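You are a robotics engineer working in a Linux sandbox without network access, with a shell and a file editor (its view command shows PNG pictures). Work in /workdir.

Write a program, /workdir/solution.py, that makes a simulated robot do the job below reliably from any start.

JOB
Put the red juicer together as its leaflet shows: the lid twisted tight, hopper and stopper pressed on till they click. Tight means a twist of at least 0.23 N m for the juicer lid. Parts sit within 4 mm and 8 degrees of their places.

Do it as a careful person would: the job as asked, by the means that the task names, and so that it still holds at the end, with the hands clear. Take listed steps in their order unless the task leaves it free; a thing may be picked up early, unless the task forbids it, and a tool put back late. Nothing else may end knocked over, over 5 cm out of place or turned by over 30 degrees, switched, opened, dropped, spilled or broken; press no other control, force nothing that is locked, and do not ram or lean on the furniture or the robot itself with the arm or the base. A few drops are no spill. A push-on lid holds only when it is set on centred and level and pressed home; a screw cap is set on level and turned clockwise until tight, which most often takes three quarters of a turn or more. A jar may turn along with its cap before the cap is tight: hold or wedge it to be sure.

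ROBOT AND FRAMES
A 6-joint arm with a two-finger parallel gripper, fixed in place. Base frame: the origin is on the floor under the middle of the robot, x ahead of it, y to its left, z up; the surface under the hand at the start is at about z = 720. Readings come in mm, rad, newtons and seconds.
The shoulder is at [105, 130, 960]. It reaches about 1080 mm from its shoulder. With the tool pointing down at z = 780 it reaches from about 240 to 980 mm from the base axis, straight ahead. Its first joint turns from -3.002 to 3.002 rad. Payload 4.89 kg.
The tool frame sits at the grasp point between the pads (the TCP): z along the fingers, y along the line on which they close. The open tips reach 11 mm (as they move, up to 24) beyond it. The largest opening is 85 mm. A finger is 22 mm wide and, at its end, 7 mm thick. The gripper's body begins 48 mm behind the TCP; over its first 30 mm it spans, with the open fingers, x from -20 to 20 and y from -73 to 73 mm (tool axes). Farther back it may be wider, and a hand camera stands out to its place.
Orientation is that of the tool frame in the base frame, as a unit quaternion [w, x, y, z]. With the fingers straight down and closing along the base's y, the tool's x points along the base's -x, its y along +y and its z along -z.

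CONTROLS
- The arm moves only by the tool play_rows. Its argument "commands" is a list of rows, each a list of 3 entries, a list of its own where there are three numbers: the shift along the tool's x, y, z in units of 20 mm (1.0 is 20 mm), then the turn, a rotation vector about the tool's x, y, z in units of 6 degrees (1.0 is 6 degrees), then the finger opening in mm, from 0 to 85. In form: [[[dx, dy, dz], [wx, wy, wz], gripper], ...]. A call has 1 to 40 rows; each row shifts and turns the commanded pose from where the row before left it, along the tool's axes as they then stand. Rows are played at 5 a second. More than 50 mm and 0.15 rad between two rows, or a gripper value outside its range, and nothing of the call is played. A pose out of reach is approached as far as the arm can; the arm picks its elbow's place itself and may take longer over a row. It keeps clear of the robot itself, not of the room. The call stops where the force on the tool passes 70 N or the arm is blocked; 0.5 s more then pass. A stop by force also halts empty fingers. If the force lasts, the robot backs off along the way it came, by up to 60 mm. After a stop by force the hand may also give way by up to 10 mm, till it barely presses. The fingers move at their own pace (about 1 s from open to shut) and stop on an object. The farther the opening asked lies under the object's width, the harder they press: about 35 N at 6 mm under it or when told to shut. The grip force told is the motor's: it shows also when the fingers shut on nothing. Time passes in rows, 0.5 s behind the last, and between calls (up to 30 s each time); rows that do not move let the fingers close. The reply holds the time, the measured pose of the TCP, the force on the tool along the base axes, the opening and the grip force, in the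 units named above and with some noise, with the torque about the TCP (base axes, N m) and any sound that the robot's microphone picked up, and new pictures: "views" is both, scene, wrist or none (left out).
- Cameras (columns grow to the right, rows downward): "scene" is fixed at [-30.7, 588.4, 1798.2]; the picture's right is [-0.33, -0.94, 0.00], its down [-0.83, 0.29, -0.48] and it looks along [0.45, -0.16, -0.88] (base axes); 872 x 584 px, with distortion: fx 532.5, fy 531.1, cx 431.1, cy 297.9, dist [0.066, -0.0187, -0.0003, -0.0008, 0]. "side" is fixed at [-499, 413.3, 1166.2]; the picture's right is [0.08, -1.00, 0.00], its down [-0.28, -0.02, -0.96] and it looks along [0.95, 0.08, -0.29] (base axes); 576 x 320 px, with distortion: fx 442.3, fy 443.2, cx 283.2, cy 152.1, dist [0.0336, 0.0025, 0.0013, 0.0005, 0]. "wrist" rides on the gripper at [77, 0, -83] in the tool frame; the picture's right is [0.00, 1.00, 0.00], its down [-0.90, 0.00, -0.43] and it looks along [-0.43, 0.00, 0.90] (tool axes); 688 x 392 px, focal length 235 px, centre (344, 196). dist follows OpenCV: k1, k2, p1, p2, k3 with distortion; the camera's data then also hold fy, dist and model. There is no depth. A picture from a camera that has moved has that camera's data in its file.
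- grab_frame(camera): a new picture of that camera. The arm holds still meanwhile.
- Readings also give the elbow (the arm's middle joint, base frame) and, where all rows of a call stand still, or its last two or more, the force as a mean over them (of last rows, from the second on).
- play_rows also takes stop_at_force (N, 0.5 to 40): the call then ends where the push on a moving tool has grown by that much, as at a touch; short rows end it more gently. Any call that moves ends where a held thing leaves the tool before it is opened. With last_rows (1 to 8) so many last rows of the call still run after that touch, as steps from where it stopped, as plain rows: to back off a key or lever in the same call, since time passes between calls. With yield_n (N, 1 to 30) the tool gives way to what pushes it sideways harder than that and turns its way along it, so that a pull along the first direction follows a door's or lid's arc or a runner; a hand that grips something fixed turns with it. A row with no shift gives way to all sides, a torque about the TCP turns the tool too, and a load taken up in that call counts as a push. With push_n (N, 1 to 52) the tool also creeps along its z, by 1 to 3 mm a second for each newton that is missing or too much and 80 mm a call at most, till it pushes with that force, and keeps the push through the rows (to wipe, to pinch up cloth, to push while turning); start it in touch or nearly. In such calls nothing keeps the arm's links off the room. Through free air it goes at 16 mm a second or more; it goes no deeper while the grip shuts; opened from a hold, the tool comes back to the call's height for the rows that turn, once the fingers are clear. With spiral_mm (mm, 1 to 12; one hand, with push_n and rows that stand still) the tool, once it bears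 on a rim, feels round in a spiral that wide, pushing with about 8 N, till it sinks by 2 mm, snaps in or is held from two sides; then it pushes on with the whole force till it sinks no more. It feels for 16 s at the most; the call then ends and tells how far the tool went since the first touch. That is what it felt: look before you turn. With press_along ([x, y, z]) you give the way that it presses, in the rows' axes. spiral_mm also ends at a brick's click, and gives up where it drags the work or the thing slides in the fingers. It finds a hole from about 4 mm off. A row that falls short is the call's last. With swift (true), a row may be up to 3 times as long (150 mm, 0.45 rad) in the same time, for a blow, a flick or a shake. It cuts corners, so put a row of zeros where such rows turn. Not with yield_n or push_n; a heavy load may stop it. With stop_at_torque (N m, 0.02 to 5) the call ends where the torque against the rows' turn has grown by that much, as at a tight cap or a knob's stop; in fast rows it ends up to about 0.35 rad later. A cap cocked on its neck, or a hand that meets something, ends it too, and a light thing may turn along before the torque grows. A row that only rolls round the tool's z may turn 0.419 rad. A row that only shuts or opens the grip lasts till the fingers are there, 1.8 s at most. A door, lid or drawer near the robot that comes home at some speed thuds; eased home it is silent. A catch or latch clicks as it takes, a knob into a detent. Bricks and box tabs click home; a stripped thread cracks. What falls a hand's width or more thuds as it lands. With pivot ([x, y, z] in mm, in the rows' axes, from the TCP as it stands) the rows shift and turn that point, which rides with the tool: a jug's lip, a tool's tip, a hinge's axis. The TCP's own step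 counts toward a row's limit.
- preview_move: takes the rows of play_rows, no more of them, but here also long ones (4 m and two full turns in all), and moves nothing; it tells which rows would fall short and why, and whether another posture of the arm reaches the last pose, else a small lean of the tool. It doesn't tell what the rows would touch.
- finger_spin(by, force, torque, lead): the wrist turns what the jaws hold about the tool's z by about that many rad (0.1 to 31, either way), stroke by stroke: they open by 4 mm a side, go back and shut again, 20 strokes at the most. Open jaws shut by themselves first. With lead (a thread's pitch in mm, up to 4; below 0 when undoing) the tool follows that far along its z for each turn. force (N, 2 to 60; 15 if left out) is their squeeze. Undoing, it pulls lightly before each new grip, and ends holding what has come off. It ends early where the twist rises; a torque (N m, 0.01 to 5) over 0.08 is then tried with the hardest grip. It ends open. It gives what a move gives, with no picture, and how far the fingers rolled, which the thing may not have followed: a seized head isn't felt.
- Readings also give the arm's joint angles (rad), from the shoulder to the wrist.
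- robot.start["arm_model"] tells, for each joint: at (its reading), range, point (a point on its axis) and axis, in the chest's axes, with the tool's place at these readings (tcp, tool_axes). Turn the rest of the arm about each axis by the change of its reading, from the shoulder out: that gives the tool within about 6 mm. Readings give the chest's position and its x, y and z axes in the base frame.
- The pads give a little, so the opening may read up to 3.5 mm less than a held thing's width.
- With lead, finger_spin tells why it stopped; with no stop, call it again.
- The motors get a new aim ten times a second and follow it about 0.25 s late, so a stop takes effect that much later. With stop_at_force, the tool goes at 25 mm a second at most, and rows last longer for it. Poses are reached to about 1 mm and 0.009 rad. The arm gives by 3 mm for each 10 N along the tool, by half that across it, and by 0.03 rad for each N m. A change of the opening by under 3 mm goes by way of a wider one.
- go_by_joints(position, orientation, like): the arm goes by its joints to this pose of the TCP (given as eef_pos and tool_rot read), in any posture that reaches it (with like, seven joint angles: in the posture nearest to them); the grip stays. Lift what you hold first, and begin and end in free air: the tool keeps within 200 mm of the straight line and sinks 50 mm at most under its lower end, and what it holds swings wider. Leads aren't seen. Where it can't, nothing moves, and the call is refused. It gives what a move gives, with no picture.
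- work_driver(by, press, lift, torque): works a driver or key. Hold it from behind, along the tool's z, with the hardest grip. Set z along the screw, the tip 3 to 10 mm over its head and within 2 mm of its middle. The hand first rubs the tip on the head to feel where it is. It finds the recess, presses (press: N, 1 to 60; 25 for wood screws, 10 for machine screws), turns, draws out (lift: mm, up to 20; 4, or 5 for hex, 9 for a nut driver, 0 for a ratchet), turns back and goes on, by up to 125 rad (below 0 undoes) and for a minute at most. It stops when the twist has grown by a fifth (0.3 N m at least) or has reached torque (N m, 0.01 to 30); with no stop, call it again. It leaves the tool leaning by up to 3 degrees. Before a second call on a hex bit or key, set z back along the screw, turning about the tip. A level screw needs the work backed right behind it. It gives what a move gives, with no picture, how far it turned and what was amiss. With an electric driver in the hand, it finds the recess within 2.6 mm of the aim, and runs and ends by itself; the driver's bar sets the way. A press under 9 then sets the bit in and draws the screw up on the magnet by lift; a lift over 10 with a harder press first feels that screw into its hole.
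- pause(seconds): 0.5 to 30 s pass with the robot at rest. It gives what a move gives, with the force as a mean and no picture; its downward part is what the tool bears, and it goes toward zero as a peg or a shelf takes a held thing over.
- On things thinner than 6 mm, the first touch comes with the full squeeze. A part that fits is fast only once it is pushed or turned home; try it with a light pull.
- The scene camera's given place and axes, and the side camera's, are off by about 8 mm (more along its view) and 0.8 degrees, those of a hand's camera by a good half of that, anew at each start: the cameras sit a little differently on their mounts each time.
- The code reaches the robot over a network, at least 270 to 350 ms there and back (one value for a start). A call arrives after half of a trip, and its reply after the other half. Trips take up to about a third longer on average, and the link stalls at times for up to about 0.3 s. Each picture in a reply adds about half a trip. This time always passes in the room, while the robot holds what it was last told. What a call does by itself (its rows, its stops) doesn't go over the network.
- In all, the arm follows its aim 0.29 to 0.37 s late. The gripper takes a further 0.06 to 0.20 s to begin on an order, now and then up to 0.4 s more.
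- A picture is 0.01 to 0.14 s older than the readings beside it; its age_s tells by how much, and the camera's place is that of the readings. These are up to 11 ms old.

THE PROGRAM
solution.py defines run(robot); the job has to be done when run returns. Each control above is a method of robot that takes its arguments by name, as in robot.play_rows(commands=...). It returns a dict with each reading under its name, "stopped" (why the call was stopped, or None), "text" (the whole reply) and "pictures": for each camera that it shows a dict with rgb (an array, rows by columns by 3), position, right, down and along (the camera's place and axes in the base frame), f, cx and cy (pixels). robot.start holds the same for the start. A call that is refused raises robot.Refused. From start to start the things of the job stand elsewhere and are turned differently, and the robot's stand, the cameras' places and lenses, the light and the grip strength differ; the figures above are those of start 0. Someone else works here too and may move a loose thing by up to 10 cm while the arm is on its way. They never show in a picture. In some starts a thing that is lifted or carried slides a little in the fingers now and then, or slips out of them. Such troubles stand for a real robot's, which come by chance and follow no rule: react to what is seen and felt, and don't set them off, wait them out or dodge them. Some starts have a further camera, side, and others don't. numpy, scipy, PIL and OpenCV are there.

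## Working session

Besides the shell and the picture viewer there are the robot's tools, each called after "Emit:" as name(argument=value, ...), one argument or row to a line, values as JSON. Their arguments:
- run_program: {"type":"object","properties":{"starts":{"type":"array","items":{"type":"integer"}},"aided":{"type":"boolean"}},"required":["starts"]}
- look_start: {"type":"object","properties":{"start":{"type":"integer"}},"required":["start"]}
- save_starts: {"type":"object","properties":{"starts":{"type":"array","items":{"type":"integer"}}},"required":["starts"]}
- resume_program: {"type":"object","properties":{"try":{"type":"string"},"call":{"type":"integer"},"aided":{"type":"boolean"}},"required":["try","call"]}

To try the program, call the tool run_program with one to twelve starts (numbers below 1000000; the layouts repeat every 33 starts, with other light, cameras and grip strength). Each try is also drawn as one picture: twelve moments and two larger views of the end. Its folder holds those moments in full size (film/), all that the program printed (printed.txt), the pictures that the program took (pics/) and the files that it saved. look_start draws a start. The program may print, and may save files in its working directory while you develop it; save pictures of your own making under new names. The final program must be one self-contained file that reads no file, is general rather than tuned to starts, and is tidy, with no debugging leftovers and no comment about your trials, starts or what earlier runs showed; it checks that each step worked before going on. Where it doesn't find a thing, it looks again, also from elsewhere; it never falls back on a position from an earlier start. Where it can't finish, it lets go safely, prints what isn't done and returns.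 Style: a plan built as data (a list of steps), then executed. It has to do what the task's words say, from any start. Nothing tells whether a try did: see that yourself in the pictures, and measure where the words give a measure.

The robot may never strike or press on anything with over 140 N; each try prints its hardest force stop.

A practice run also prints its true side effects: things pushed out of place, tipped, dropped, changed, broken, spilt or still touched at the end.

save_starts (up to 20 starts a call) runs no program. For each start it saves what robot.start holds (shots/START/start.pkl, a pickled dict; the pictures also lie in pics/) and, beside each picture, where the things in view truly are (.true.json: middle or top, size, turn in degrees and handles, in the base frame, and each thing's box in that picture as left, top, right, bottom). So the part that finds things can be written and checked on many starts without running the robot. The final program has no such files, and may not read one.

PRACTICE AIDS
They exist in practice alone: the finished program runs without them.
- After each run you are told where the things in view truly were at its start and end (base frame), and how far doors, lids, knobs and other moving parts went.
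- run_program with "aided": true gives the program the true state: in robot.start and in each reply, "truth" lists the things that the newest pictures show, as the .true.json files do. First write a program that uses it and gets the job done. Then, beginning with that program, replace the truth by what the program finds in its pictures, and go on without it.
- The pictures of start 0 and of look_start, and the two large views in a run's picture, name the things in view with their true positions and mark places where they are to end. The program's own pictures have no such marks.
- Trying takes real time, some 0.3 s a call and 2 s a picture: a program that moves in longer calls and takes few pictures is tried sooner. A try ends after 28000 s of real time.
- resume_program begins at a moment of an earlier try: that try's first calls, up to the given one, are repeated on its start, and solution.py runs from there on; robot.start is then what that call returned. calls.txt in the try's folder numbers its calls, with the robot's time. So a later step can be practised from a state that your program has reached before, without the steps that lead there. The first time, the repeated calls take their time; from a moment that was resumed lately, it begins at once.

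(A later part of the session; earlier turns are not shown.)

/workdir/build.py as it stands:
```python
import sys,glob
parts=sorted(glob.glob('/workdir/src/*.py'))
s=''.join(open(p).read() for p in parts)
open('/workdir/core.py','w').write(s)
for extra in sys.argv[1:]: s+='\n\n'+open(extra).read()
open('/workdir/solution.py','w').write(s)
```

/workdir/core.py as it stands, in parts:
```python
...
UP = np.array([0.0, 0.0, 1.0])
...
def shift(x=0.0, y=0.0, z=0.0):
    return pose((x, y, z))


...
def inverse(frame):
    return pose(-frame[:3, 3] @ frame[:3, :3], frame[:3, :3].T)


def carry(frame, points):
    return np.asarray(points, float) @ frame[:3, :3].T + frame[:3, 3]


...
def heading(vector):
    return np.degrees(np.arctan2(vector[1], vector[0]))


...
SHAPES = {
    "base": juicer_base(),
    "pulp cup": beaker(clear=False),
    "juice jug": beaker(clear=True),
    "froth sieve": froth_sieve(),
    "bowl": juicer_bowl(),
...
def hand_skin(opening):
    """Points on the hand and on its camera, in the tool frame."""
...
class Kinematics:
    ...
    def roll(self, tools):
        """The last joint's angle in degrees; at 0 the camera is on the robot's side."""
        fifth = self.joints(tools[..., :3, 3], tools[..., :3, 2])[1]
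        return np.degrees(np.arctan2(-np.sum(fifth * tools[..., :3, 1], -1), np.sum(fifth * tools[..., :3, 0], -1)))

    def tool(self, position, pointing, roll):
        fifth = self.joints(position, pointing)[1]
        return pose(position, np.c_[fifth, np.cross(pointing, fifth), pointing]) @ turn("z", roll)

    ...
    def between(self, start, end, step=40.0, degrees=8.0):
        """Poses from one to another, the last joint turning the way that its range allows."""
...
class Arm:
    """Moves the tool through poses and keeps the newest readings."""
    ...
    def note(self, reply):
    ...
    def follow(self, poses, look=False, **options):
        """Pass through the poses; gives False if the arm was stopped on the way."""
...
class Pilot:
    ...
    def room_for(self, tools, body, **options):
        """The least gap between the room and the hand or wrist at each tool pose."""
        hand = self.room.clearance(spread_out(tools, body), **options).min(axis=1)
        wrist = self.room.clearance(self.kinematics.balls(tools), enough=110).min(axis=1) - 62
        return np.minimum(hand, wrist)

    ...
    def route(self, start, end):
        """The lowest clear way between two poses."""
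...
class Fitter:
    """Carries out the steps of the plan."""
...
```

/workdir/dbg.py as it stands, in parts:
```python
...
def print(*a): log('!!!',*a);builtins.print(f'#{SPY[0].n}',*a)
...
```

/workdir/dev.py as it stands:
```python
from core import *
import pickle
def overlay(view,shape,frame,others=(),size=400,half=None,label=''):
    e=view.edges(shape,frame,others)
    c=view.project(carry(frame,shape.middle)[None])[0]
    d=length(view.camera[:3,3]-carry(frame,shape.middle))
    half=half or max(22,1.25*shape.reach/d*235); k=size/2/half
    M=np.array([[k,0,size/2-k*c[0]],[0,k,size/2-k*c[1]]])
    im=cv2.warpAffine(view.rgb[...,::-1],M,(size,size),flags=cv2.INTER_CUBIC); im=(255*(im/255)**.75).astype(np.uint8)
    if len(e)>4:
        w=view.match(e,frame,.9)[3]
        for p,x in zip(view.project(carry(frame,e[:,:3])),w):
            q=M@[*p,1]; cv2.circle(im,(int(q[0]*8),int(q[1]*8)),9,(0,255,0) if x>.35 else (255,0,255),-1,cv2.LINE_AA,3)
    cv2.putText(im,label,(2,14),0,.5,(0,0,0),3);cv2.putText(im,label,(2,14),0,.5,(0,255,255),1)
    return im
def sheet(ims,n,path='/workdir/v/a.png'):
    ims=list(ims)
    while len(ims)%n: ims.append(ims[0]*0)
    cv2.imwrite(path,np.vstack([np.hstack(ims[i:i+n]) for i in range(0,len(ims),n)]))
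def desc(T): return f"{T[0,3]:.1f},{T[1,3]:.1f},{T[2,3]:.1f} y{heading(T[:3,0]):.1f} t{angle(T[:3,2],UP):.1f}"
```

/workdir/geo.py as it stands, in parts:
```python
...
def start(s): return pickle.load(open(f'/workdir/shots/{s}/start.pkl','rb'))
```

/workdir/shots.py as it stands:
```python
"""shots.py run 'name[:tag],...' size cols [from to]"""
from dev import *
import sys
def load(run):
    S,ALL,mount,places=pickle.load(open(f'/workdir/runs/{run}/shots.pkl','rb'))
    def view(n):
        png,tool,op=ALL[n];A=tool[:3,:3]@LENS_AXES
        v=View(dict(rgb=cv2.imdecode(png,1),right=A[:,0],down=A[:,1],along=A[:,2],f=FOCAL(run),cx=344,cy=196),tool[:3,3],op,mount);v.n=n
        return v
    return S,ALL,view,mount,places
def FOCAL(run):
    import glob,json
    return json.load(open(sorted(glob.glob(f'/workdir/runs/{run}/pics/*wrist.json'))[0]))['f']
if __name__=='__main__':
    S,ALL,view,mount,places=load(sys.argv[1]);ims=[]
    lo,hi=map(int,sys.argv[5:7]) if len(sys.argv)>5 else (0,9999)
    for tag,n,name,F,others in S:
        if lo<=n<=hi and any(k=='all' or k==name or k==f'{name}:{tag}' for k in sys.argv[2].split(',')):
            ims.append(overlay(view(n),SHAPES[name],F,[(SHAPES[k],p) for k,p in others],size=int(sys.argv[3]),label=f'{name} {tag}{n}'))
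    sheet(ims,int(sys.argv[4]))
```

```bash
cd /workdir && sed -n '/===== auger/,$p' runs/012_start5/log.txt | head -34 | cut -c1-200; echo ...; for s in 2 5 9 12; do echo S$s; sed -n '/===== auger/,/===== lid/p' runs/012_start$s/log.txt | grep -E 'spir|lowered|!!!' | sed 's/.*first touch://' | cut -c1-70 | tr '\n' '|'; echo; done; for s in 0 3 4; do echo S$s; sed -n '/===== auger/,/===== lid/p' runs/011_start$s/log.txt | grep -E 'spir|lowered|!!!' | sed 's/.*first touch://' | cut -c1-70 | tr '\n' '|'; echo; done
```

```text
===== auger
  #136 play13P  [341.9,473.6,825.3]F[0.1,0.5,1.0] w84.9
  #137 play14P  [352.0,468.9,826.6]F[0.9,0.1,0.0] w84.9
measure auger 350.0,475.6,725.0 y2 t16.5 0.58
pick auger w26 pitch0 roll-3
  #138 play6P  [326.6,449.1,845.2]F[0.6,-0.1,-0.3] w44.5
measure auger 350.1,476.1,725.7 y1 t17.1 0.56
  #139 play1 stop6 [331.9,459.2,808.4]F[0.0,0.4,-0.7] w44.5
  #140 play2P stop6 [335.9,459.2,798.7]F[-0.4,1.1,0.7] w44.5
  #141 play4  [335.3,459.2,798.9]F[-1.4,-0.3,0.2] w25.9
  #142 play3P  [334.3,459.7,834.4]F[0.0,0.4,-1.8] w25.9
inhand [-0.6,0.8,-0.8]r[0.2,0.7,-0.2] at 350.0,476.6,760.1 y1 t16.8 0.59
  #143 play18P  [502.2,610.2,1034.3]F[0.3,-0.3,-0.8] w25.9
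inhand [-0.8,0.8,-0.9]r[0.1,0.8,-0.2] at 502.9,610.6,956.5 y-46 t0.1 0.51
lower 500.7,613.3,875.0 y-46 t0.0 drop 0.0
  #144 play2 stop6 [500.0,613.1,1019.2]F[0.1,0.0,-1.1] w25.9
  #145 play3P stop5 [500.3,613.5,972.0]F[0.8,0.6,0.7] w25.4 stopped in row 2: FORCE
inhand [-0.4,1.0,-0.4]r[0.6,0.3,-0.2] at 501.4,613.7,894.7 y-46 t0.7 0.58
  #146 play8 push10 spir4 [500.5,614.3,971.3]F[2.6,-0.8,7.8] w25.4 the tool went since the first touch: [0.4, 0.7, -0.7]
  #147 play2P  [500.3,614.4,971.3]F[1.6,-0.9,6.8] w25.4
inhand [-0.6,0.6,0.3]r[0.3,0.4,-0.2] at 501.4,614.3,894.6 y-47 t0.7 0.6
  #148 play3P  [498.9,615.1,1019.6]F[-0.3,0.5,0.0] w25.4
inhand [-1.0,0.2,0.1]r[-0.2,0.9,-0.2] at 498.8,615.0,942.8 y-47 t0.5 0.54
  #149 play2 stop6 [500.1,613.6,1019.0]F[0.0,-0.7,-1.1] w25.4
  #150 play3P stop5 [501.1,612.7,971.8]F[0.1,2.6,-0.3] w25.4 stopped in row 2: FORCE
inhand [-0.8,0.3,0.4]r[0.0,0.6,-0.2] at 501.6,613.7,895.3 y-46 t0.7 0.6
  #151 play8 push10 spir4 [503.0,614.9,971.0]F[-5.7,-2.8,5.6] w25.3 the tool went since the first touch: [1.8, 1.9, -0.2]
  #152 play2P  [503.2,614.9,971.0]F[-5.1,-2.5,5.3] w25.3
inhand [-1.8,-1.1,0.4]r[-1.3,1.8,-0.1] at 501.5,614.5,894.5 y-48 t2.0 0.55
  #153 play3P  [504.0,615.8,1020.7]F[0.2,0.3,-0.6] w25.3
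inhand [-2.2,-1.4,0.0]r[-1.9,2.3,0.0] at 502.5,616.1,943.7 y-48 t2.3 0.52
  #154 play2 stop6 [498.7,613.9,1018.9]F[0.4,0.1,-1.2] w25.3
  #155 play3P stop5 [500.4,614.0,971.4]F[-2.6,0.6,-0.8] w25.3 stopped in row 2: FORCE
inhand [-2.1,-1.4,0.3]r[-1.9,2.1,0.1] at 501.4,614.3,894.7 y-46 t0.2 0.53
...
S2
 [0.8, -0.7, -6.0] stopped in row 8: it sank and bears again, or is he| [1.4, -0.3, -5.2]| [-1.0, 0.8, -0.3]|!!! the auger does not go into its place|lowered [0.1,-0.1,-0.3]r[0.0,-0.0,0.0]| [-5.6, -1.7, -4.6]| [-0.8, 0.7, -11.6]| [-0.6, 1.3, -7.4] stopped in row 8: it sank and bears again, or is he|!!! the auger does not go into its place|lowered [-0.4,0.2,0.2]r[0.3,0.0,-0.0]| [1.1, 0.8, -5.8] stopped in row 8: it sank and bears again, or is hel| [-1.6, -0.4, -9.1] stopped in row 8: it sank and bears again, or is h| [1.0, 0.3, -17.9] stopped in row 8: it sank and bears again, or is he|lowered [-0.3,-0.1,-0.2]r[0.2,-0.5,0.7]|
S5
 [0.4, 0.7, -0.7]| [1.8, 1.9, -0.2]| [-1.5, -2.0, 0.0]|!!! the auger does not go into its place|lowered [0.1,0.3,-0.3]r[-0.0,-0.1,0.3]| [1.2, -3.2, -0.9]| [0.6, 1.5, -0.6]| [1.1, -0.2, -0.3]|!!! the auger does not go into its place|lowered [0.3,-0.9,-0.5]r[-0.2,-0.1,-0.0]| [3.5, -1.7, -0.6]| [-1.5, 0.9, -0.4]| [-2.4, 0.6, 0.0]|!!! the auger does not go into its place|lowered [-0.3,-0.3,-0.4]r[0.2,0.1,-0.0]| [-0.4, -1.0, -0.2]| [-0.6, 0.0, -0.1]| [2.3, -1.4, -0.2]|!!! the auger does not go into its place|lowered [-0.1,0.0,-0.4]r[0.0,-0.1,-0.1]| [0.3, 0.8, -19.6] stopped in row 8: it sank and bears again, or is he|lowered [-0.2,0.9,0.2]r[0.3,-0.2,1.2]|
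S9
lowered [0.2,0.4,-0.2]r[-0.2,-0.1,-0.1]|
S12
 [-1.6, -0.6, -19.8] stopped in row 8: it sank and bears again, or is |lowered [-0.6,-0.6,-0.1]r[0.7,0.1,3.5]|
S0
lowered [-1.6,-0.8,1.7]r[-1.1,0.1,0.3]|
S3
lowered [-0.4,-2.4,1.3]r[-1.2,0.7,0.0]|
S4
lowered [-0.5,-0.4,0.7]r[0.8,-0.8,-0.1]|
```

```bash
cd /workdir && python3 - <<'E'
from dev import *
import shots
ims=[]
for run,ns in (('012_start7',(82,83,84,90)),('012_start5',(143,144,145,146,147,148,149,150,151,152))):
    S,ALL,view,mount,places=shots.load(run);done=set()
    for tag,n,name,F,others in S:
        if n in ns and n not in done:
            done.add(n);ims.append(overlay(view(n),SHAPES[name],F,[(SHAPES[k],p) for k,p in others],size=340,label=f'{run[-1]} {name} {tag}{n}'))
sheet(ims[:8],4)
E
```

```text
(no output)
```

View /workdir/v/a.png

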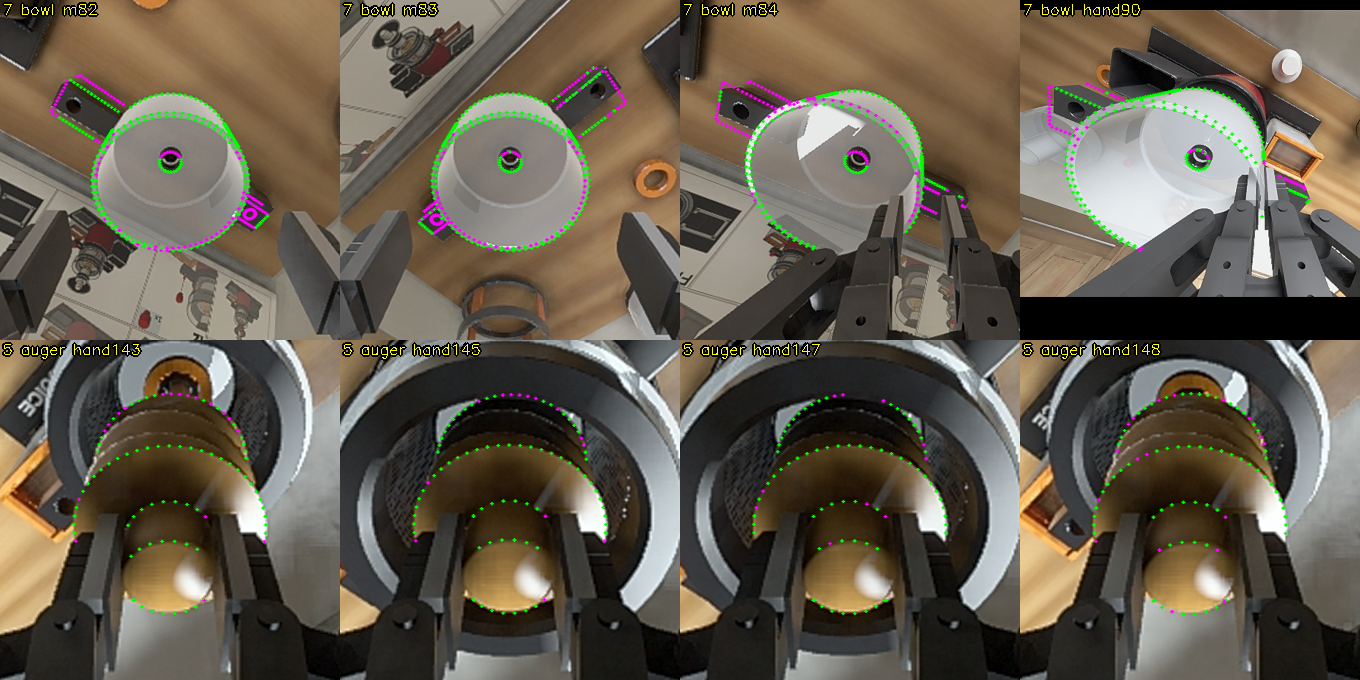

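```bash
cd /workdir && sed -n '/===== wiper/,/!!!/p' runs/012_start9/log.txt | head -30 | cut -c1-170; echo; sed -n '/===== hopper/,$p' runs/012_start9/log.txt | head -26 | cut -c1-170; echo; sed -n '/===== juice jug/,$p' runs/012_start10/log.txt | head -28 | cut -c1-220; grep -B8 -A14 'has slipped' runs/012_start2/log.txt | cut -c1-220
```

```text
===== wiper frame
  #107 play16P  [53.6,799.0,841.8]F[0.4,0.7,-0.1] w85.3
  #108 play15P  [46.6,789.8,836.4]F[-0.1,0.8,-0.1] w85.3
measure wiper frame 48.0,796.2,722.0 y-0 t0.0 0.62
pick wiper frame w6 pitch0 roll-5
  #109 play6P  [-4.5,793.9,837.6]F[-0.8,0.5,0.2] w24.2
measure wiper frame 48.1,796.2,722.1 y-0 t0.0 0.61
  #110 play1 stop6 [-3.1,796.0,799.6]F[-0.2,0.0,-0.8] w24.2
  #111 play2P stop6 [-3.2,795.8,792.4]F[-0.3,0.3,-0.3] w24.2
  #112 play4  [-3.2,795.7,792.4]F[-0.4,0.0,-0.2] w5.9
  #113 play3P  [-1.7,797.3,828.4]F[-0.4,0.6,0.1] w5.9
inhand [-0.1,-0.1,-0.7]r[0.1,-0.1,0.3] at 49.0,796.7,757.6 y0 t0.1 0.54
  #114 play20P  [429.0,612.9,1015.6]F[-0.1,-0.4,-0.7] w5.9
inhand [-0.3,0.1,-0.9]r[0.2,0.3,0.3] at 463.9,576.3,944.7 y-46 t0.3 0.56
lower 465.3,577.9,862.4 y-46 t0.0 drop 18.0
  #115 play2 stop6 [430.2,616.0,999.6]F[-0.2,0.1,-0.9] w5.9
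  #116 play2 stop6 [430.6,614.3,999.5]F[0.2,0.1,-0.9] w5.9
  #117 play2 stop6 [429.7,614.3,1000.1]F[-0.1,1.1,0.9] w5.9
  #118 play2 stop6 [430.4,615.5,1001.3]F[-0.1,-0.1,-0.1] w5.9
  #119 play2 stop6 [430.3,614.5,1000.1]F[0.5,-0.3,-0.1] w5.9
  #120 play3P stop5 [429.9,614.5,955.0]F[-0.4,0.6,1.6] w5.9 stopped in row 3: FORCE
inhand [-0.4,0.0,-0.9]r[0.2,0.5,0.3] at 465.0,577.6,884.4 y-46 t0.1 0.56
  #121 play8 push10 spir4 [433.1,616.6,955.0]F[-7.5,0.3,8.8] w5.9 the tool went since the first touch: [2.9, 2.2, 0.0]
  #122 play2P  [433.3,616.6,955.0]F[-7.1,0.5,7.7] w5.9
inhand [-0.1,-1.1,-0.4]r[-0.7,0.0,0.3] at 467.1,578.9,884.6 y-46 t1.0 0.58
  #123 play3P  [436.4,614.7,1001.5]F[1.0,0.3,0.3] w5.9
inhand [-0.9,-0.8,-1.2]r[-0.8,1.0,0.3] at 470.7,577.8,930.6 y-46 t1.0 0.55
  #124 play2 stop6 [429.4,614.6,999.4]F[0.2,0.2,-0.8] w5.9
  #125 play3P stop5 [428.7,615.5,955.3]F[-0.2,0.8,0.4] w5.9 stopped in row 3: FORCE
inhand [-0.7,-0.6,-1.1]r[-0.7,0.9,0.3] at 464.4,578.8,885.0 y-46 t0.1 0.55

===== hopper
  #212 play12P  [674.3,596.2,825.7]F[0.1,0.1,0.2] w85.2
  #213 play15P  [677.3,600.7,826.7]F[0.2,0.9,0.5] w85.2
measure hopper 674.2,595.0,718.1 y-46 t8.9 0.05
search_round hopper [677. 597. 740.] 180 True 679.7,648.0,715.0 y-0 t0.2
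  #214 play3P  [680.6,652.3,824.1]F[1.1,-0.4,-0.1] w85.2
  #215 play15P  [677.8,646.0,823.8]F[1.0,0.2,-0.6] w85.2
measure hopper 679.6,648.3,714.9 y0 t0.0 0.77
pick hopper w4 pitch45 roll-10
  #216 play13P  [724.7,570.9,798.4]F[1.1,0.3,-0.9] w22.6
measure hopper 679.6,648.3,714.9 y-1 t0.0 0.57
  #217 play1 stop6 [708.7,595.8,769.7]F[0.3,-0.7,0.0] w22.6
  #218 play2P stop6 [705.8,601.2,764.6]F[0.0,0.0,-0.3] w22.6
!!! the hopper is no longer where it was
  #219 play1 stop12 [718.3,573.8,795.8]F[-0.8,0.5,-0.3] w22.6
===== hopper
  #220 play8P  [676.7,648.6,824.3]F[0.8,0.1,0.2] w85.4
  #221 play15P  [681.4,650.8,823.8]F[0.2,-0.1,-0.8] w85.4
measure hopper 679.3,648.2,714.9 y-1 t0.0 0.66
pick hopper w4 pitch45 roll-9
  #222 play22P  [722.3,571.3,799.0]F[-0.9,-0.3,0.8] w21.7
measure hopper 679.2,648.3,715.0 y-2 t0.0 0.51
  #223 play1 stop6 [707.0,593.9,769.9]F[-0.2,0.8,0.3] w21.7
  #224 play2P stop6 [704.4,601.3,763.3]F[-0.1,0.2,0.9] w21.7
!!! the hopper is no longer where it was
  #225 play1 stop12 [719.3,573.5,795.6]F[-0.3,-0.2,0.1] w21.7

===== juice jug
  #51 play18P  [567.8,191.6,857.2]F[-0.1,0.0,-0.2] w85.0
  #52 play15P  [566.8,188.3,857.0]F[-1.0,0.0,-0.4] w85.0
measure juice jug 570.0,192.1,722.2 y5 t4.5 0.6
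pick juice jug w58 pitch0 roll-0
  #53 play10P  [562.8,185.3,854.2]F[-0.5,0.0,0.6] w77.7
measure juice jug 569.7,192.2,722.6 y5 t4.4 0.61
  #54 play1 stop6 [564.7,186.6,817.7]F[-0.3,-0.4,0.1] w77.7
  #55 play2P stop6 [564.7,187.5,807.4]F[-0.1,1.1,-0.1] w77.7
  #56 play4  [564.7,187.4,807.8]F[0.0,0.2,0.5] w58.3
  #57 play3P  [564.4,187.5,841.1]F[0.5,-0.4,-0.4] w58.3
inhand [-0.5,0.0,0.7]r[-0.0,-0.0,0.0] at 568.7,192.3,756.8 y5 t4.6 0.62
  #58 play17P  [685.2,429.0,858.0]F[-10.8,8.2,34.8] w46.8 heard: thud
!!! the juice jug has slipped out
  #59 play1 stop12 [686.9,424.2,885.9]F[0.2,0.5,-1.3] w2.8
  #60 play3P  [644.3,461.0,928.0]F[-0.1,-0.5,-0.1] w85.0
  #61 play15P  [666.3,382.5,927.7]F[0.7,0.0,0.7] w85.0
search_round juice jug [685. 430. 726.] 320 True 685.0,334.4,824.4 y180 t168.5
===== juice jug
  #62 play3P  [687.2,345.5,869.6]F[0.4,0.5,-0.2] w85.0
  #63 play15P  [687.3,341.7,869.8]F[-0.1,0.0,0.0] w85.0
measure juice jug 684.8,335.5,824.7 y-180 t168.3 0.66
!!! aside juice jug
!!! the juice jug can't be gripped where it lies
  #64 play1 stop12 [687.5,341.4,914.3]F[0.0,0.2,-0.2] w85.0
===== juice jug
  #65 play3P  [687.5,342.9,869.9]F[-0.8,0.1,-1.2] w85.0
  #66 play15P  [687.8,347.0,869.9]F[-1.1,-0.4,0.0] w85.0
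measure pusher 669.6,575.6,735.4 y43 t84.7 0.45
pick pusher w26 pitch90 roll-5
  #279 play17P  [736.3,602.5,801.2]F[0.1,-0.5,-0.4] w44.4
measure pusher 669.0,575.8,736.6 y4 t86.1 0.47
  #280 play1 stop6 [733.8,613.3,763.2]F[0.9,0.7,-0.2] w44.4
  #281 play2P stop6 [731.2,615.6,755.4]F[-0.3,-0.4,-0.3] w44.4
  #282 play4  [731.3,615.6,755.6]F[-0.8,-0.5,1.1] w25.8
  #283 play3P  [732.5,616.1,791.8]F[-0.2,-0.2,0.2] w0.0
!!! the pusher has slipped out
  #284 play1 stop12 [732.5,616.1,791.7]F[0.3,0.2,0.3] w0.0 stopped in row 1: the held thing left the tool
  #285 play7P  [645.9,521.9,930.1]F[-0.7,1.1,1.0] w85.2
  #286 play15P  [728.0,568.1,928.8]F[-0.5,-0.1,-0.9] w85.2
search_round pusher [670. 576. 726.] 320 True 668.5,583.2,735.0 y-4 t85.1
===== pusher
  #287 play4P  [718.5,607.2,842.1]F[0.2,0.1,1.0] w85.2
  #288 play15P  [701.9,594.4,843.9]F[0.4,0.2,0.2] w85.2
measure pusher 667.8,583.8,735.2 y-25 t84.7 0.55
pick pusher w26 pitch90 roll-3
  #289 play8P  [739.8,600.5,800.3]F[0.3,0.6,0.4] w44.4
measure pusher 667.6,583.8,735.4 y-31 t84.7 0.52
  #290 play1 stop6 [734.4,614.2,763.0]F[0.7,-0.5,0.2] w44.4
  #291 play2P stop6 [733.4,619.5,755.5]F[0.3,-0.3,0.1] w44.4
  #292 play4  [733.5,619.5,755.7]F[0.5,0.4,-0.8] w25.9
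```

```bash
cd /workdir && python3 - <<'E'
from dev import *
import shots
ims=[]
for run,ns in (('012_start9',(121,122,123,124,125,126,216,217,218,223,224)),('012_start10',(57,58,62,63))):
    S,ALL,view,mount,places=shots.load(run);done=set()
    for tag,n,name,F,others in S:
        if n in ns and n not in done:
            done.add(n);ims.append(overlay(view(n),SHAPES[name],F,[(SHAPES[k],p) for k,p in others],size=340,label=f'{run[-2:]} {name} {tag}{n}'))
sheet(ims[:12],4)
E
```

```text
(no output)
```

View /workdir/v/a.png

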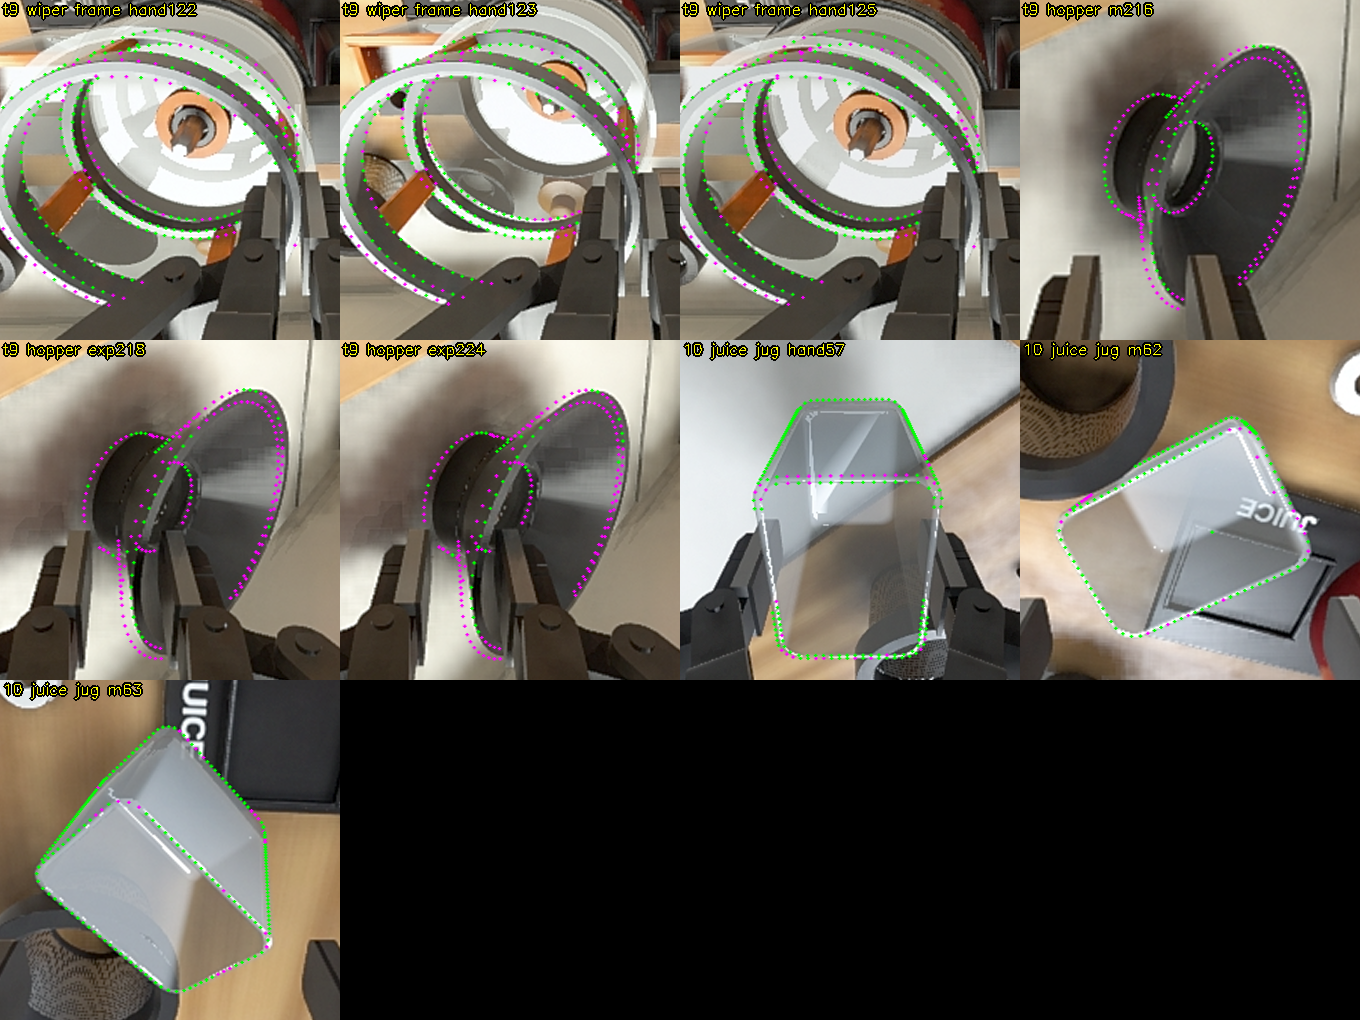

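```bash
cd /workdir && sed -n '/===== juice jug/,$p' runs/012_start25/log.txt | grep -v 'stop6' | sed -n '1,16p;44,62p' | cut -c1-170; echo ...; tail -22 runs/012_start25/log.txt | cut -c1-150; python3 - <<'E'
import cv2,numpy as np
a=[cv2.imread(f'runs/012_start10/pics/{n:03d}_wrist.png') for n in (57,58)]
import glob
print([x is None for x in a], sorted(glob.glob('runs/012_start10/pics/*wrist.png'))[-3:])
import shots
S,ALL,view,m,p=shots.load('012_start10')
cv2.imwrite('v/a.png',np.vstack([np.hstack([view(n).rgb[...,::-1] for n in ns]) for ns in ((57,58),(60,61))]))
E
```

```text
===== juice jug
  #42 play11P  [604.3,657.5,852.3]F[0.5,-0.4,0.2] w84.8
  #43 play15P  [602.6,662.1,852.9]F[-0.4,0.0,-0.8] w84.8
measure juice jug 593.7,650.9,714.9 y54 t8.7 0.64
pick juice jug w2.5 pitch0 roll78
  #44 play33P  [584.0,632.6,858.2]F[-0.2,-0.8,-0.4] w20.0
measure juice jug 592.9,649.7,715.2 y54 t9.5 0.55
  #47 play4  [580.1,629.1,811.8]F[-0.6,-0.8,1.5] w2.6
  #48 play3P  [581.1,628.7,847.6]F[-0.5,-0.4,-1.1] w2.6
inhand [-0.7,-0.5,-1.1]r[-0.9,0.3,0.3] at 594.4,649.5,750.8 y54 t9.7 0.52
  #49 play24P  [573.5,465.4,836.8]F[0.1,-0.2,-0.6] w2.6
inhand [-0.1,-0.1,-1.9]r[-0.4,-0.0,1.0] at 543.9,493.6,744.7 y135 t0.6 0.55
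lower 544.5,494.3,726.1 y135 t0.0 drop 0.0
  #51 play2P stop5 [572.8,465.8,824.3]F[-0.1,-0.4,-0.4] w2.6 stopped in row 1: FORCE
inhand [-1.5,1.8,-1.4]r[0.5,1.1,-0.1] at 544.0,492.5,732.5 y134 t1.4 0.63
  #52 play8 push10 spir4 [575.1,468.0,817.7]F[0.0,-0.5,0.3] w2.6 the tool went since the first touch: [2.1, 2.1, -6.4] stopped in row 8: it sank and bears again, or is he
lowered [0.3,1.8,1.6]r[0.7,-0.3,0.1]
  #72 play3  [544.3,495.9,812.5]F[-0.1,-0.3,0.7] w67.9
  #73 play1 stop12 [544.1,495.5,856.6]F[-0.7,0.1,0.0] w67.9
  #74 play2P  [546.9,493.8,865.0]F[-0.5,-0.3,0.4] w85.0
  #75 play16P  [531.2,482.3,896.0]F[-0.5,0.6,0.5] w85.0
measure juice jug 546.1,495.9,727.0 y-45 t0.0 0.65
SITS juice jug True [0.  2.3 0.9] tilt 0.0 yaw -0.1 click False
===== froth sieve
  #76 play10P  [470.4,328.5,811.8]F[-0.2,-0.6,0.4] w85.0
  #77 play12P  [478.0,331.7,810.1]F[0.2,-0.2,0.9] w85.0
measure froth sieve 467.1,329.0,718.6 y118 t0.0 0.54
pick froth sieve w58 pitch0 roll-94
  #78 play24P  [467.8,328.8,799.4]F[-0.2,-0.4,-0.4] w78.0
measure froth sieve 468.4,329.4,716.8 y118 t0.0 0.58
  #81 play4  [468.6,329.3,750.0]F[0.0,-0.9,-0.1] w57.7
  #82 play3P  [468.8,329.4,784.2]F[-0.4,-0.2,0.0] w57.7
inhand [0.8,-0.2,-0.6]r[-0.1,0.2,-0.1] at 468.5,330.4,750.4 y118 t0.1 0.66
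  #83 play29P  [546.0,496.2,864.9]F[0.2,0.5,-0.3] w57.7
inhand [0.8,0.0,-0.6]r[-0.1,0.1,0.1] at 546.6,495.6,831.1 y-45 t0.1 0.68
...
  #133 play2P stop5 [546.3,496.3,844.5]F[0.2,0.2,0.6] w57.6 stopped in row 1: FORCE
inhand [0.4,0.0,-1.7]r[-0.1,0.0,0.2] at 546.5,496.2,809.6 y-45 t0.3 0.7
  #134 play8 push10 spir4 [543.8,497.9,844.7]F[1.8,-5.8,8.3] w57.6 the tool went since the first touch: [-1.8, 1.3, 0.4]
  #135 play2P  [544.0,498.0,844.7]F[2.0,-6.0,8.0] w57.6
inhand [0.2,-0.0,-1.6]r[-0.2,-0.5,0.1] at 544.1,497.7,809.9 y-43 t0.8 0.68
  #136 play2P  [543.2,500.0,853.7]F[0.1,-0.2,-1.1] w57.6
inhand [0.2,0.0,-1.5]r[-0.1,0.1,0.1] at 543.0,499.7,819.0 y-43 t0.8 0.7
!!! the froth sieve does not go into its place
  #137 play2P  [542.4,500.2,863.9]F[-0.2,-0.5,-1.3] w57.6
inhand [0.4,-0.0,-1.7]r[-0.1,-0.3,0.2] at 542.3,499.8,829.0 y-43 t0.6 0.7
  #138 play16P  [574.9,264.1,834.6]F[-3.2,-1.6,4.1] w57.6 stops so far: 1, the hardest at 70 N stopped in row 15: the force on the tool passed its lim
!!! the arm was stopped on its way (stopped in row 15: the force on the tool passed its limit at 70 N (the readings are from after the stop); the comm
  #139 play2P  [575.6,263.8,843.5]F[-0.3,0.5,-2.2] w57.6 stops so far: 1, the hardest at 70 N
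inhand [0.2,-0.0,-1.5]r[-0.1,-0.3,0.0] at 575.7,263.8,808.8 y0 t0.3 0.68
  #140 play3P  [575.3,264.0,834.2]F[-1.8,-0.7,2.2] w58.1 stops so far: 2, the hardest at 70 N stopped in row 2: the force on the tool passed its limit
!!! the arm was stopped on its way (stopped in row 2: the force on the tool passed its limit at 70 N (the readings are from after the stop); the comma
  #141 play2P  [575.3,263.9,843.0]F[0.0,-0.3,-0.4] w58.1 stops so far: 2, the hardest at 70 N
inhand [0.2,-0.1,-1.2]r[-0.2,-0.3,0.0] at 575.4,263.8,808.6 y0 t0.3 0.68
  #142 play3P  [579.0,266.1,831.0]F[0.6,-0.6,-0.1] w71.3 stops so far: 3, the hardest at 100 N stopped in row 3: the force on the tool passed its limi
!!! the arm was stopped on its way (stopped in row 3: the force on the tool passed its limit at 100 N (the readings are from after the stop); the comm
!!! Not done: froth sieve, bowl, hub seal, wiper frame, strainer, auger, lid, hopper, pusher, stopper
  #143 play10  [447.7,-1.5,1091.3]F[-0.5,-0.2,-1.2] w59.4 stops so far: 3, the hardest at 100 N
[False, True] ['runs/012_start10/pics/092_wrist.png', 'runs/012_start10/pics/095_wrist.png', 'runs/012_start10/pics/096_wrist.png'][ WARN:0@0.015] global loadsave.cpp:275 findDecoder imread_('runs/012_start10/pics/058_wrist.png'): can't open/read file: check file path/integrity
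```

View /workdir/v/a.png

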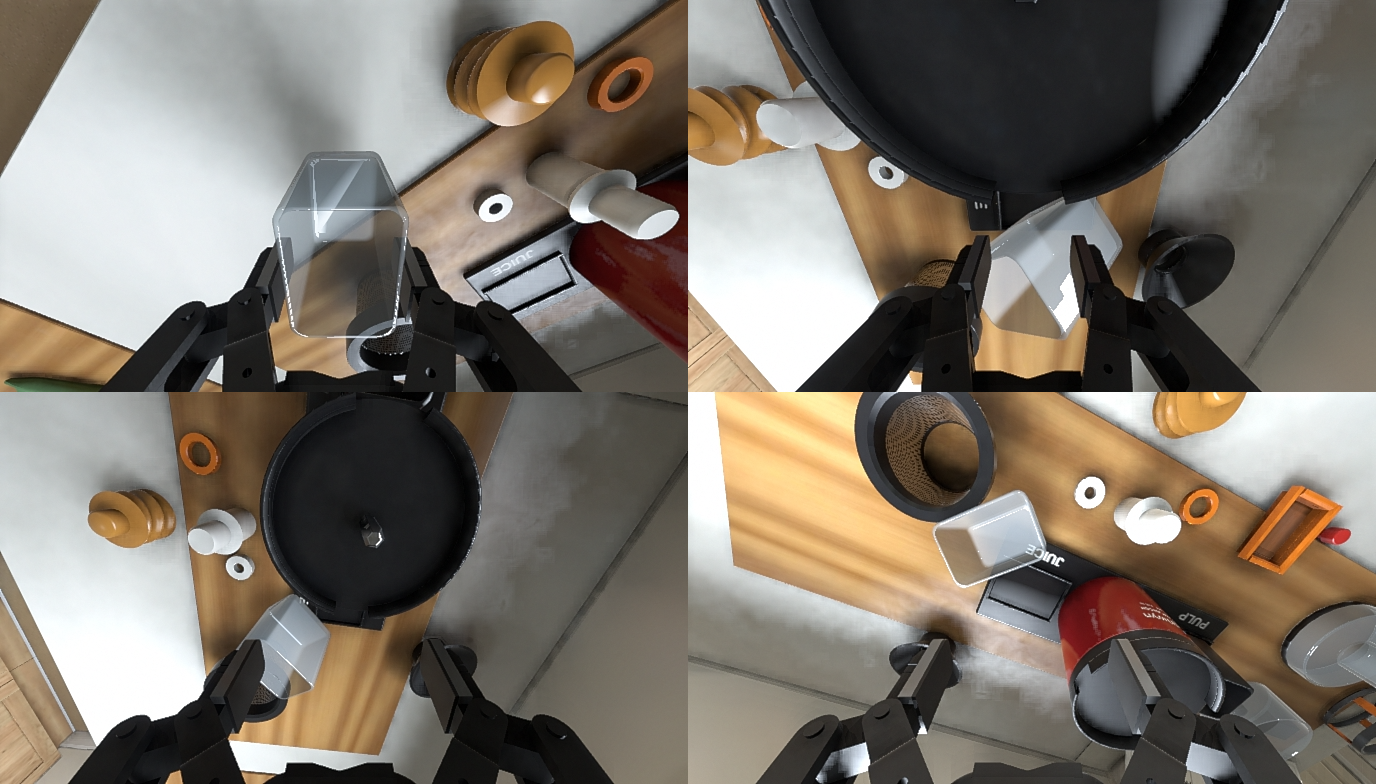

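```bash
cd /workdir && sed -n '56,60p' runs/012_start10/calls.txt | cut -c1-400; ls runs/012_start10 runs/012_start10/film; python3 - <<'E'
from dev import *
import shots
S,ALL,view,m,p=shots.load('012_start10')
for n in (57,58):
    T=ALL[n][1];print(n,np.round(T[:3],2).tolist())
class R: start=pickle.load(open('shots/10/start.pkl','rb'))
f=Fitter(R);f.room.board=p['base'][2,3]
tag,n,name,F,others=[s for s in S if s[1]==57][0]
f.room.places=dict(others);T=ALL[57][1];held=inverse(T)@F;f.pilot.load=carry(held,SHAPES[name].skin);f.arm.opening=0
r=f.pilot.route(T,ALL[58][1]);K=f.arm.kinematics
for t in r: print(np.round(t[:3,3]),round(K.roll(t)),round(heading(t[:3,0])),np.round(f.pilot.room_for(t[None],f.pilot.load)),np.round(f.pilot.room_for(t[None],hand_skin(0))),np.round(f.pilot.room_for(t[None],hand_skin(58))))
print({k:desc(v) for k,v in others})
E
```

```text
56 262.7 s play_rows
57 264.3 s play_rows
58 269.7 s play_rows
59 272.7 s play_rows
60 275.0 s play_rows
runs/012_start10:
calls.txt
film
film.png
log.txt
pics
printed.txt
shots.pkl
solution.py

runs/012_start10/film:
00_0s.png
01_23s.png
02_44s.png
03_60s.png
04_98s.png
05_139s.png
06_169s.png
07_203s.png
08_228s.png
09_259s.png
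10_311s.png
11_328s.png
57 [[-0.99, -0.08, 0.06, 564.4], [-0.08, 1.0, 0.06, 187.5], [-0.06, 0.05, -1.0, 841.1]]
58 [[-0.7, 0.71, 0.01, 685.2], [0.71, 0.7, 0.0, 429.0], [-0.0, 0.01, -1.0, 858.0]]
[564. 188. 874.] 0 -175 [40.] [40.] [40.]
[564. 188. 908.] 0 -175 [40.] [40.] [40.]
[564. 188. 941.] 0 -175 [40.] [40.] [40.]
[576. 212. 941.] 7 -180 [40.] [40.] [40.]
[589. 236. 941.] 14 176 [40.] [40.] [40.]
[601. 260. 941.] 21 171 [40.] [40.] [40.]
[613. 284. 941.] 28 166 [40.] [40.] [40.]
[625. 308. 941.] 35 161 [40.] [40.] [40.]
[637. 332. 941.] 42 156 [40.] [40.] [40.]
[649. 357. 941.] 49 151 [40.] [40.] [40.]
[661. 381. 941.] 56 146 [26.] [40.] [40.]
[673. 405. 941.] 63 140 [12.] [40.] [40.]
[685. 429. 941.] 69 135 [4.] [40.] [40.]
[685. 429. 913.] 69 135 [4.] [40.] [40.]
[685. 429. 886.] 69 135 [4.] [36.] [40.]
[685. 429. 858.] 69 135 [4.] [28.] [29.]
{'base': '606.3,507.0,726.4 y-45.5 t0.0', 'froth sieve': '384.3,461.6,726.5 y47.9 t0.2', 'strainer': '709.1,257.6,727.3 y-51.3 t1.0', 'auger': '471.0,296.2,719.4 y-45.5 t0.6', 'lid': '301.2,665.9,727.1 y-47.6 t3.1', 'hopper': '856.1,471.5,723.3 y-45.2 t10.4', 'packing ring': '583.1,342.7,726.3 y-45.5 t4.4', 'bowl': '433.7,772.6,726.1 y-45.3 t0.9', 'stopper': '321.5,491.9,717.4 y0.1 t3.5', 'pusher': '543.7,381.1,725.7 y-0.0 t0.2', 'wiper frame': '237.0,850.9,724.3 y0.3 t7.8', 'hub seal': '469.9,400.8,728.6 y-30.0 t0.2', 'pulp cup': '526.4,588.8,735.8 y-45.4 t0.0'}
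```

```bash
cd /workdir && cat > ex1.py <<'E'
def run(robot):
    arm=Arm(robot);arm.opening=0.0;K=arm.kinematics
    T=arm.tool.copy();E=K.tool(np.array([685.2,429,858.]),-UP,69)
    a,b=shift(z=100)@T,shift(z=83)@E
    poses=K.between(T,a)+K.between(a,b)+K.between(b,E)
    def say(tag): r=arm.reply;print(tag,r['t'],r['eef_pos'],r['wrist_force'],r['torque'],r['gripper_width'],r['grasp_force'],(r['stopped'] or '')[:50],[l for l in r['text'].split('\n') if 'heard' in l])
    arm.follow(poses,look=True);say('end')
    for i in range(3):
        arm.note(robot.pause(seconds=0.5));say('pause')
    robot.grab_frame(camera='scene');robot.grab_frame(camera='wrist')
E
python3 build.py ex1.py
```

```text
(no output)
```

Emit:
resume_program(
  try="012_start10",
  call=57,
)

```text
start 10: the program ran to its end; ended at 260 s after 6 calls; force stops 0; side effects: none; picture: runs/013_start10/film.png
truly, at the start (base frame, mm): juice jug middle [568.0, 190.0, 768.0], turned -175.0 degrees; pulp cup middle [763.0, 125.0, 772.0], turned 133.0 degrees; froth sieve middle [385.0, 462.0, 739.0], turned 48.0 degrees; juicer bowl middle [435.0, 771.0, 762.0], turned -45.0 degrees; hub seal middle [714.0, 642.0, 725.0], turned 157.0 degrees; wiper frame middle [234.0, 853.0, 754.0], turned 23.0 degrees; strainer cone middle [708.0, 258.0, 765.0], turned 120.0 degrees; juicer auger middle [472.0, 297.0, 754.0], turned -106.0 degrees; food pusher middle [544.0, 381.0, 772.0], turned 138.0 degrees; juicer lid middle [301.0, 668.0, 770.0], turned -174.0 degrees; feed hopper middle [858.0, 474.0, 746.0], turned -82.0 degrees; drip stopper middle [322.0, 492.0, 731.0], turned 158.0 degrees; juicer base middle [607.0, 508.0, 815.0], turned -45.0 degrees; oak board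 middle [575.0, 490.0, 724.0], turned -45.0 degrees; packing ring middle [582.0, 342.0, 733.0], turned 135.0 degrees
truly, at the end (base frame, mm): juice jug middle [568.0, 190.0, 768.0], turned -175.0 degrees; pulp cup middle [764.0, 126.0, 772.0], turned 133.0 degrees; froth sieve middle [385.0, 462.0, 739.0], turned 48.0 degrees; juicer bowl middle [435.0, 771.0, 762.0], turned -45.0 degrees; hub seal middle [470.0, 401.0, 733.0], turned 174.0 degrees; wiper frame middle [234.0, 853.0, 754.0], turned 23.0 degrees; strainer cone middle [708.0, 258.0, 765.0], turned 120.0 degrees; juicer auger middle [472.0, 297.0, 754.0], turned -106.0 degrees; food pusher middle [544.0, 381.0, 772.0], turned 138.0 degrees; juicer lid middle [301.0, 668.0, 770.0], turned -174.0 degrees; feed hopper middle [858.0, 474.0, 746.0], turned -82.0 degrees; drip stopper middle [322.0, 492.0, 731.0], turned 158.0 degrees
end 254.7 [713.9, 269.5, 1182.2] [-0.3, -0.1, -0.2] [-0.04, 0.03, -0.03] 0.0 28.9  []
pause 256.3 [713.6, 269.4, 1181.7] [0.5, -0.3, 0.0] [0.0, -0.02, 0.03] 0.0 28.7  []
pause 257.7 [713.6, 269.4, 1181.7] [-0.3, -0.6, 0.3] [-0.01, 0.03, 0.03] 0.0 28.5  []
pause 259.0 [713.6, 269.4, 1181.7] [0.3, -0.6, -0.5] [-0.02, 0.0, 0.01] 0.0 28.9  []
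```

```bash
cd /workdir && cat runs/013_start10/calls.txt | tail -8; ls runs/013_start10/pics runs/013_start10/film; wc -l runs/012_start10/calls.txt; head -5 runs/012_start10/calls.txt; grep -E '#(3[0-9]|4[0-9]) ' runs/012_start10/log.txt | cut -c1-120
```

```text
56 251.5 s play_rows
57 253.1 s play_rows
58 254.7 s play_rows
59 256.3 s pause
60 257.7 s pause
61 259.0 s pause
62 259.4 s grab_frame
63 259.9 s grab_frame
runs/013_start10/film:
00_0s.png
01_22s.png
02_36s.png
03_48s.png
04_63s.png
05_106s.png
06_155s.png
07_173s.png
08_197s.png
09_224s.png
10_252s.png
11_260s.png

runs/013_start10/pics:
079_wrist.json
079_wrist.png
080_wrist.json
080_wrist.png
084_scene.json
084_scene.png
085_wrist.json
085_wrist.png
74 runs/012_start10/calls.txt
1 2.9 s play_rows
2 12.6 s play_rows
3 22.4 s play_rows
4 26.2 s play_rows
5 30.1 s play_rows
  #30 play3P  [712.3,642.7,780.0]F[0.1,0.6,-0.3] w36.3
  #31 play21P  [469.3,399.6,771.2]F[0.0,0.1,-0.2] w36.0
  #32 play2 stop6 [469.9,400.8,756.0]F[0.2,-0.5,0.6] w36.0
  #33 play2P stop5 [469.9,400.8,752.0]F[0.8,-0.3,-0.1] w36.0 stopped in row 2: FORCE
  #34 play3  [469.8,400.8,752.1]F[-0.3,-0.6,0.5] w40.3
  #35 play1 stop12 [466.7,398.0,797.3]F[-0.3,-0.4,0.1] w40.3
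  #36 play15P  [765.0,123.4,861.0]F[0.4,0.2,-0.5] w85.0
  #37 play12P  [777.1,124.0,858.9]F[0.2,0.0,0.3] w85.0
  #38 play6P  [763.0,125.5,858.7]F[0.1,-0.4,-0.3] w77.9
  #39 play1 stop6 [762.3,126.6,820.7]F[-0.1,-0.7,-0.8] w77.9
  #40 play2P stop6 [762.5,124.6,811.2]F[0.4,0.9,-0.6] w77.9
  #41 play4  [762.6,124.7,811.6]F[-0.1,0.3,-0.9] w58.4
  #42 play3P  [762.6,124.6,845.5]F[-1.2,-0.1,-0.3] w58.4
  #43 play26P  [526.2,588.4,842.1]F[-0.7,0.4,-0.9] w58.4
  #44 play2P  [525.9,588.3,850.1]F[0.5,-0.5,-0.3] w58.4
  #45 play2 stop6 [526.5,588.2,836.8]F[0.3,0.2,-0.9] w58.4
  #46 play2P stop5 [526.4,588.5,830.7]F[0.2,1.1,0.7] w58.4 stopped in row 2: FORCE
  #47 play3  [526.3,588.5,830.7]F[0.0,0.0,0.0] w68.1
  #48 play1 stop12 [527.0,588.2,876.0]F[-0.7,0.1,-0.2] w68.1
  #49 play2P  [527.6,586.9,869.2]F[-0.4,0.0,0.1] w85.0
```

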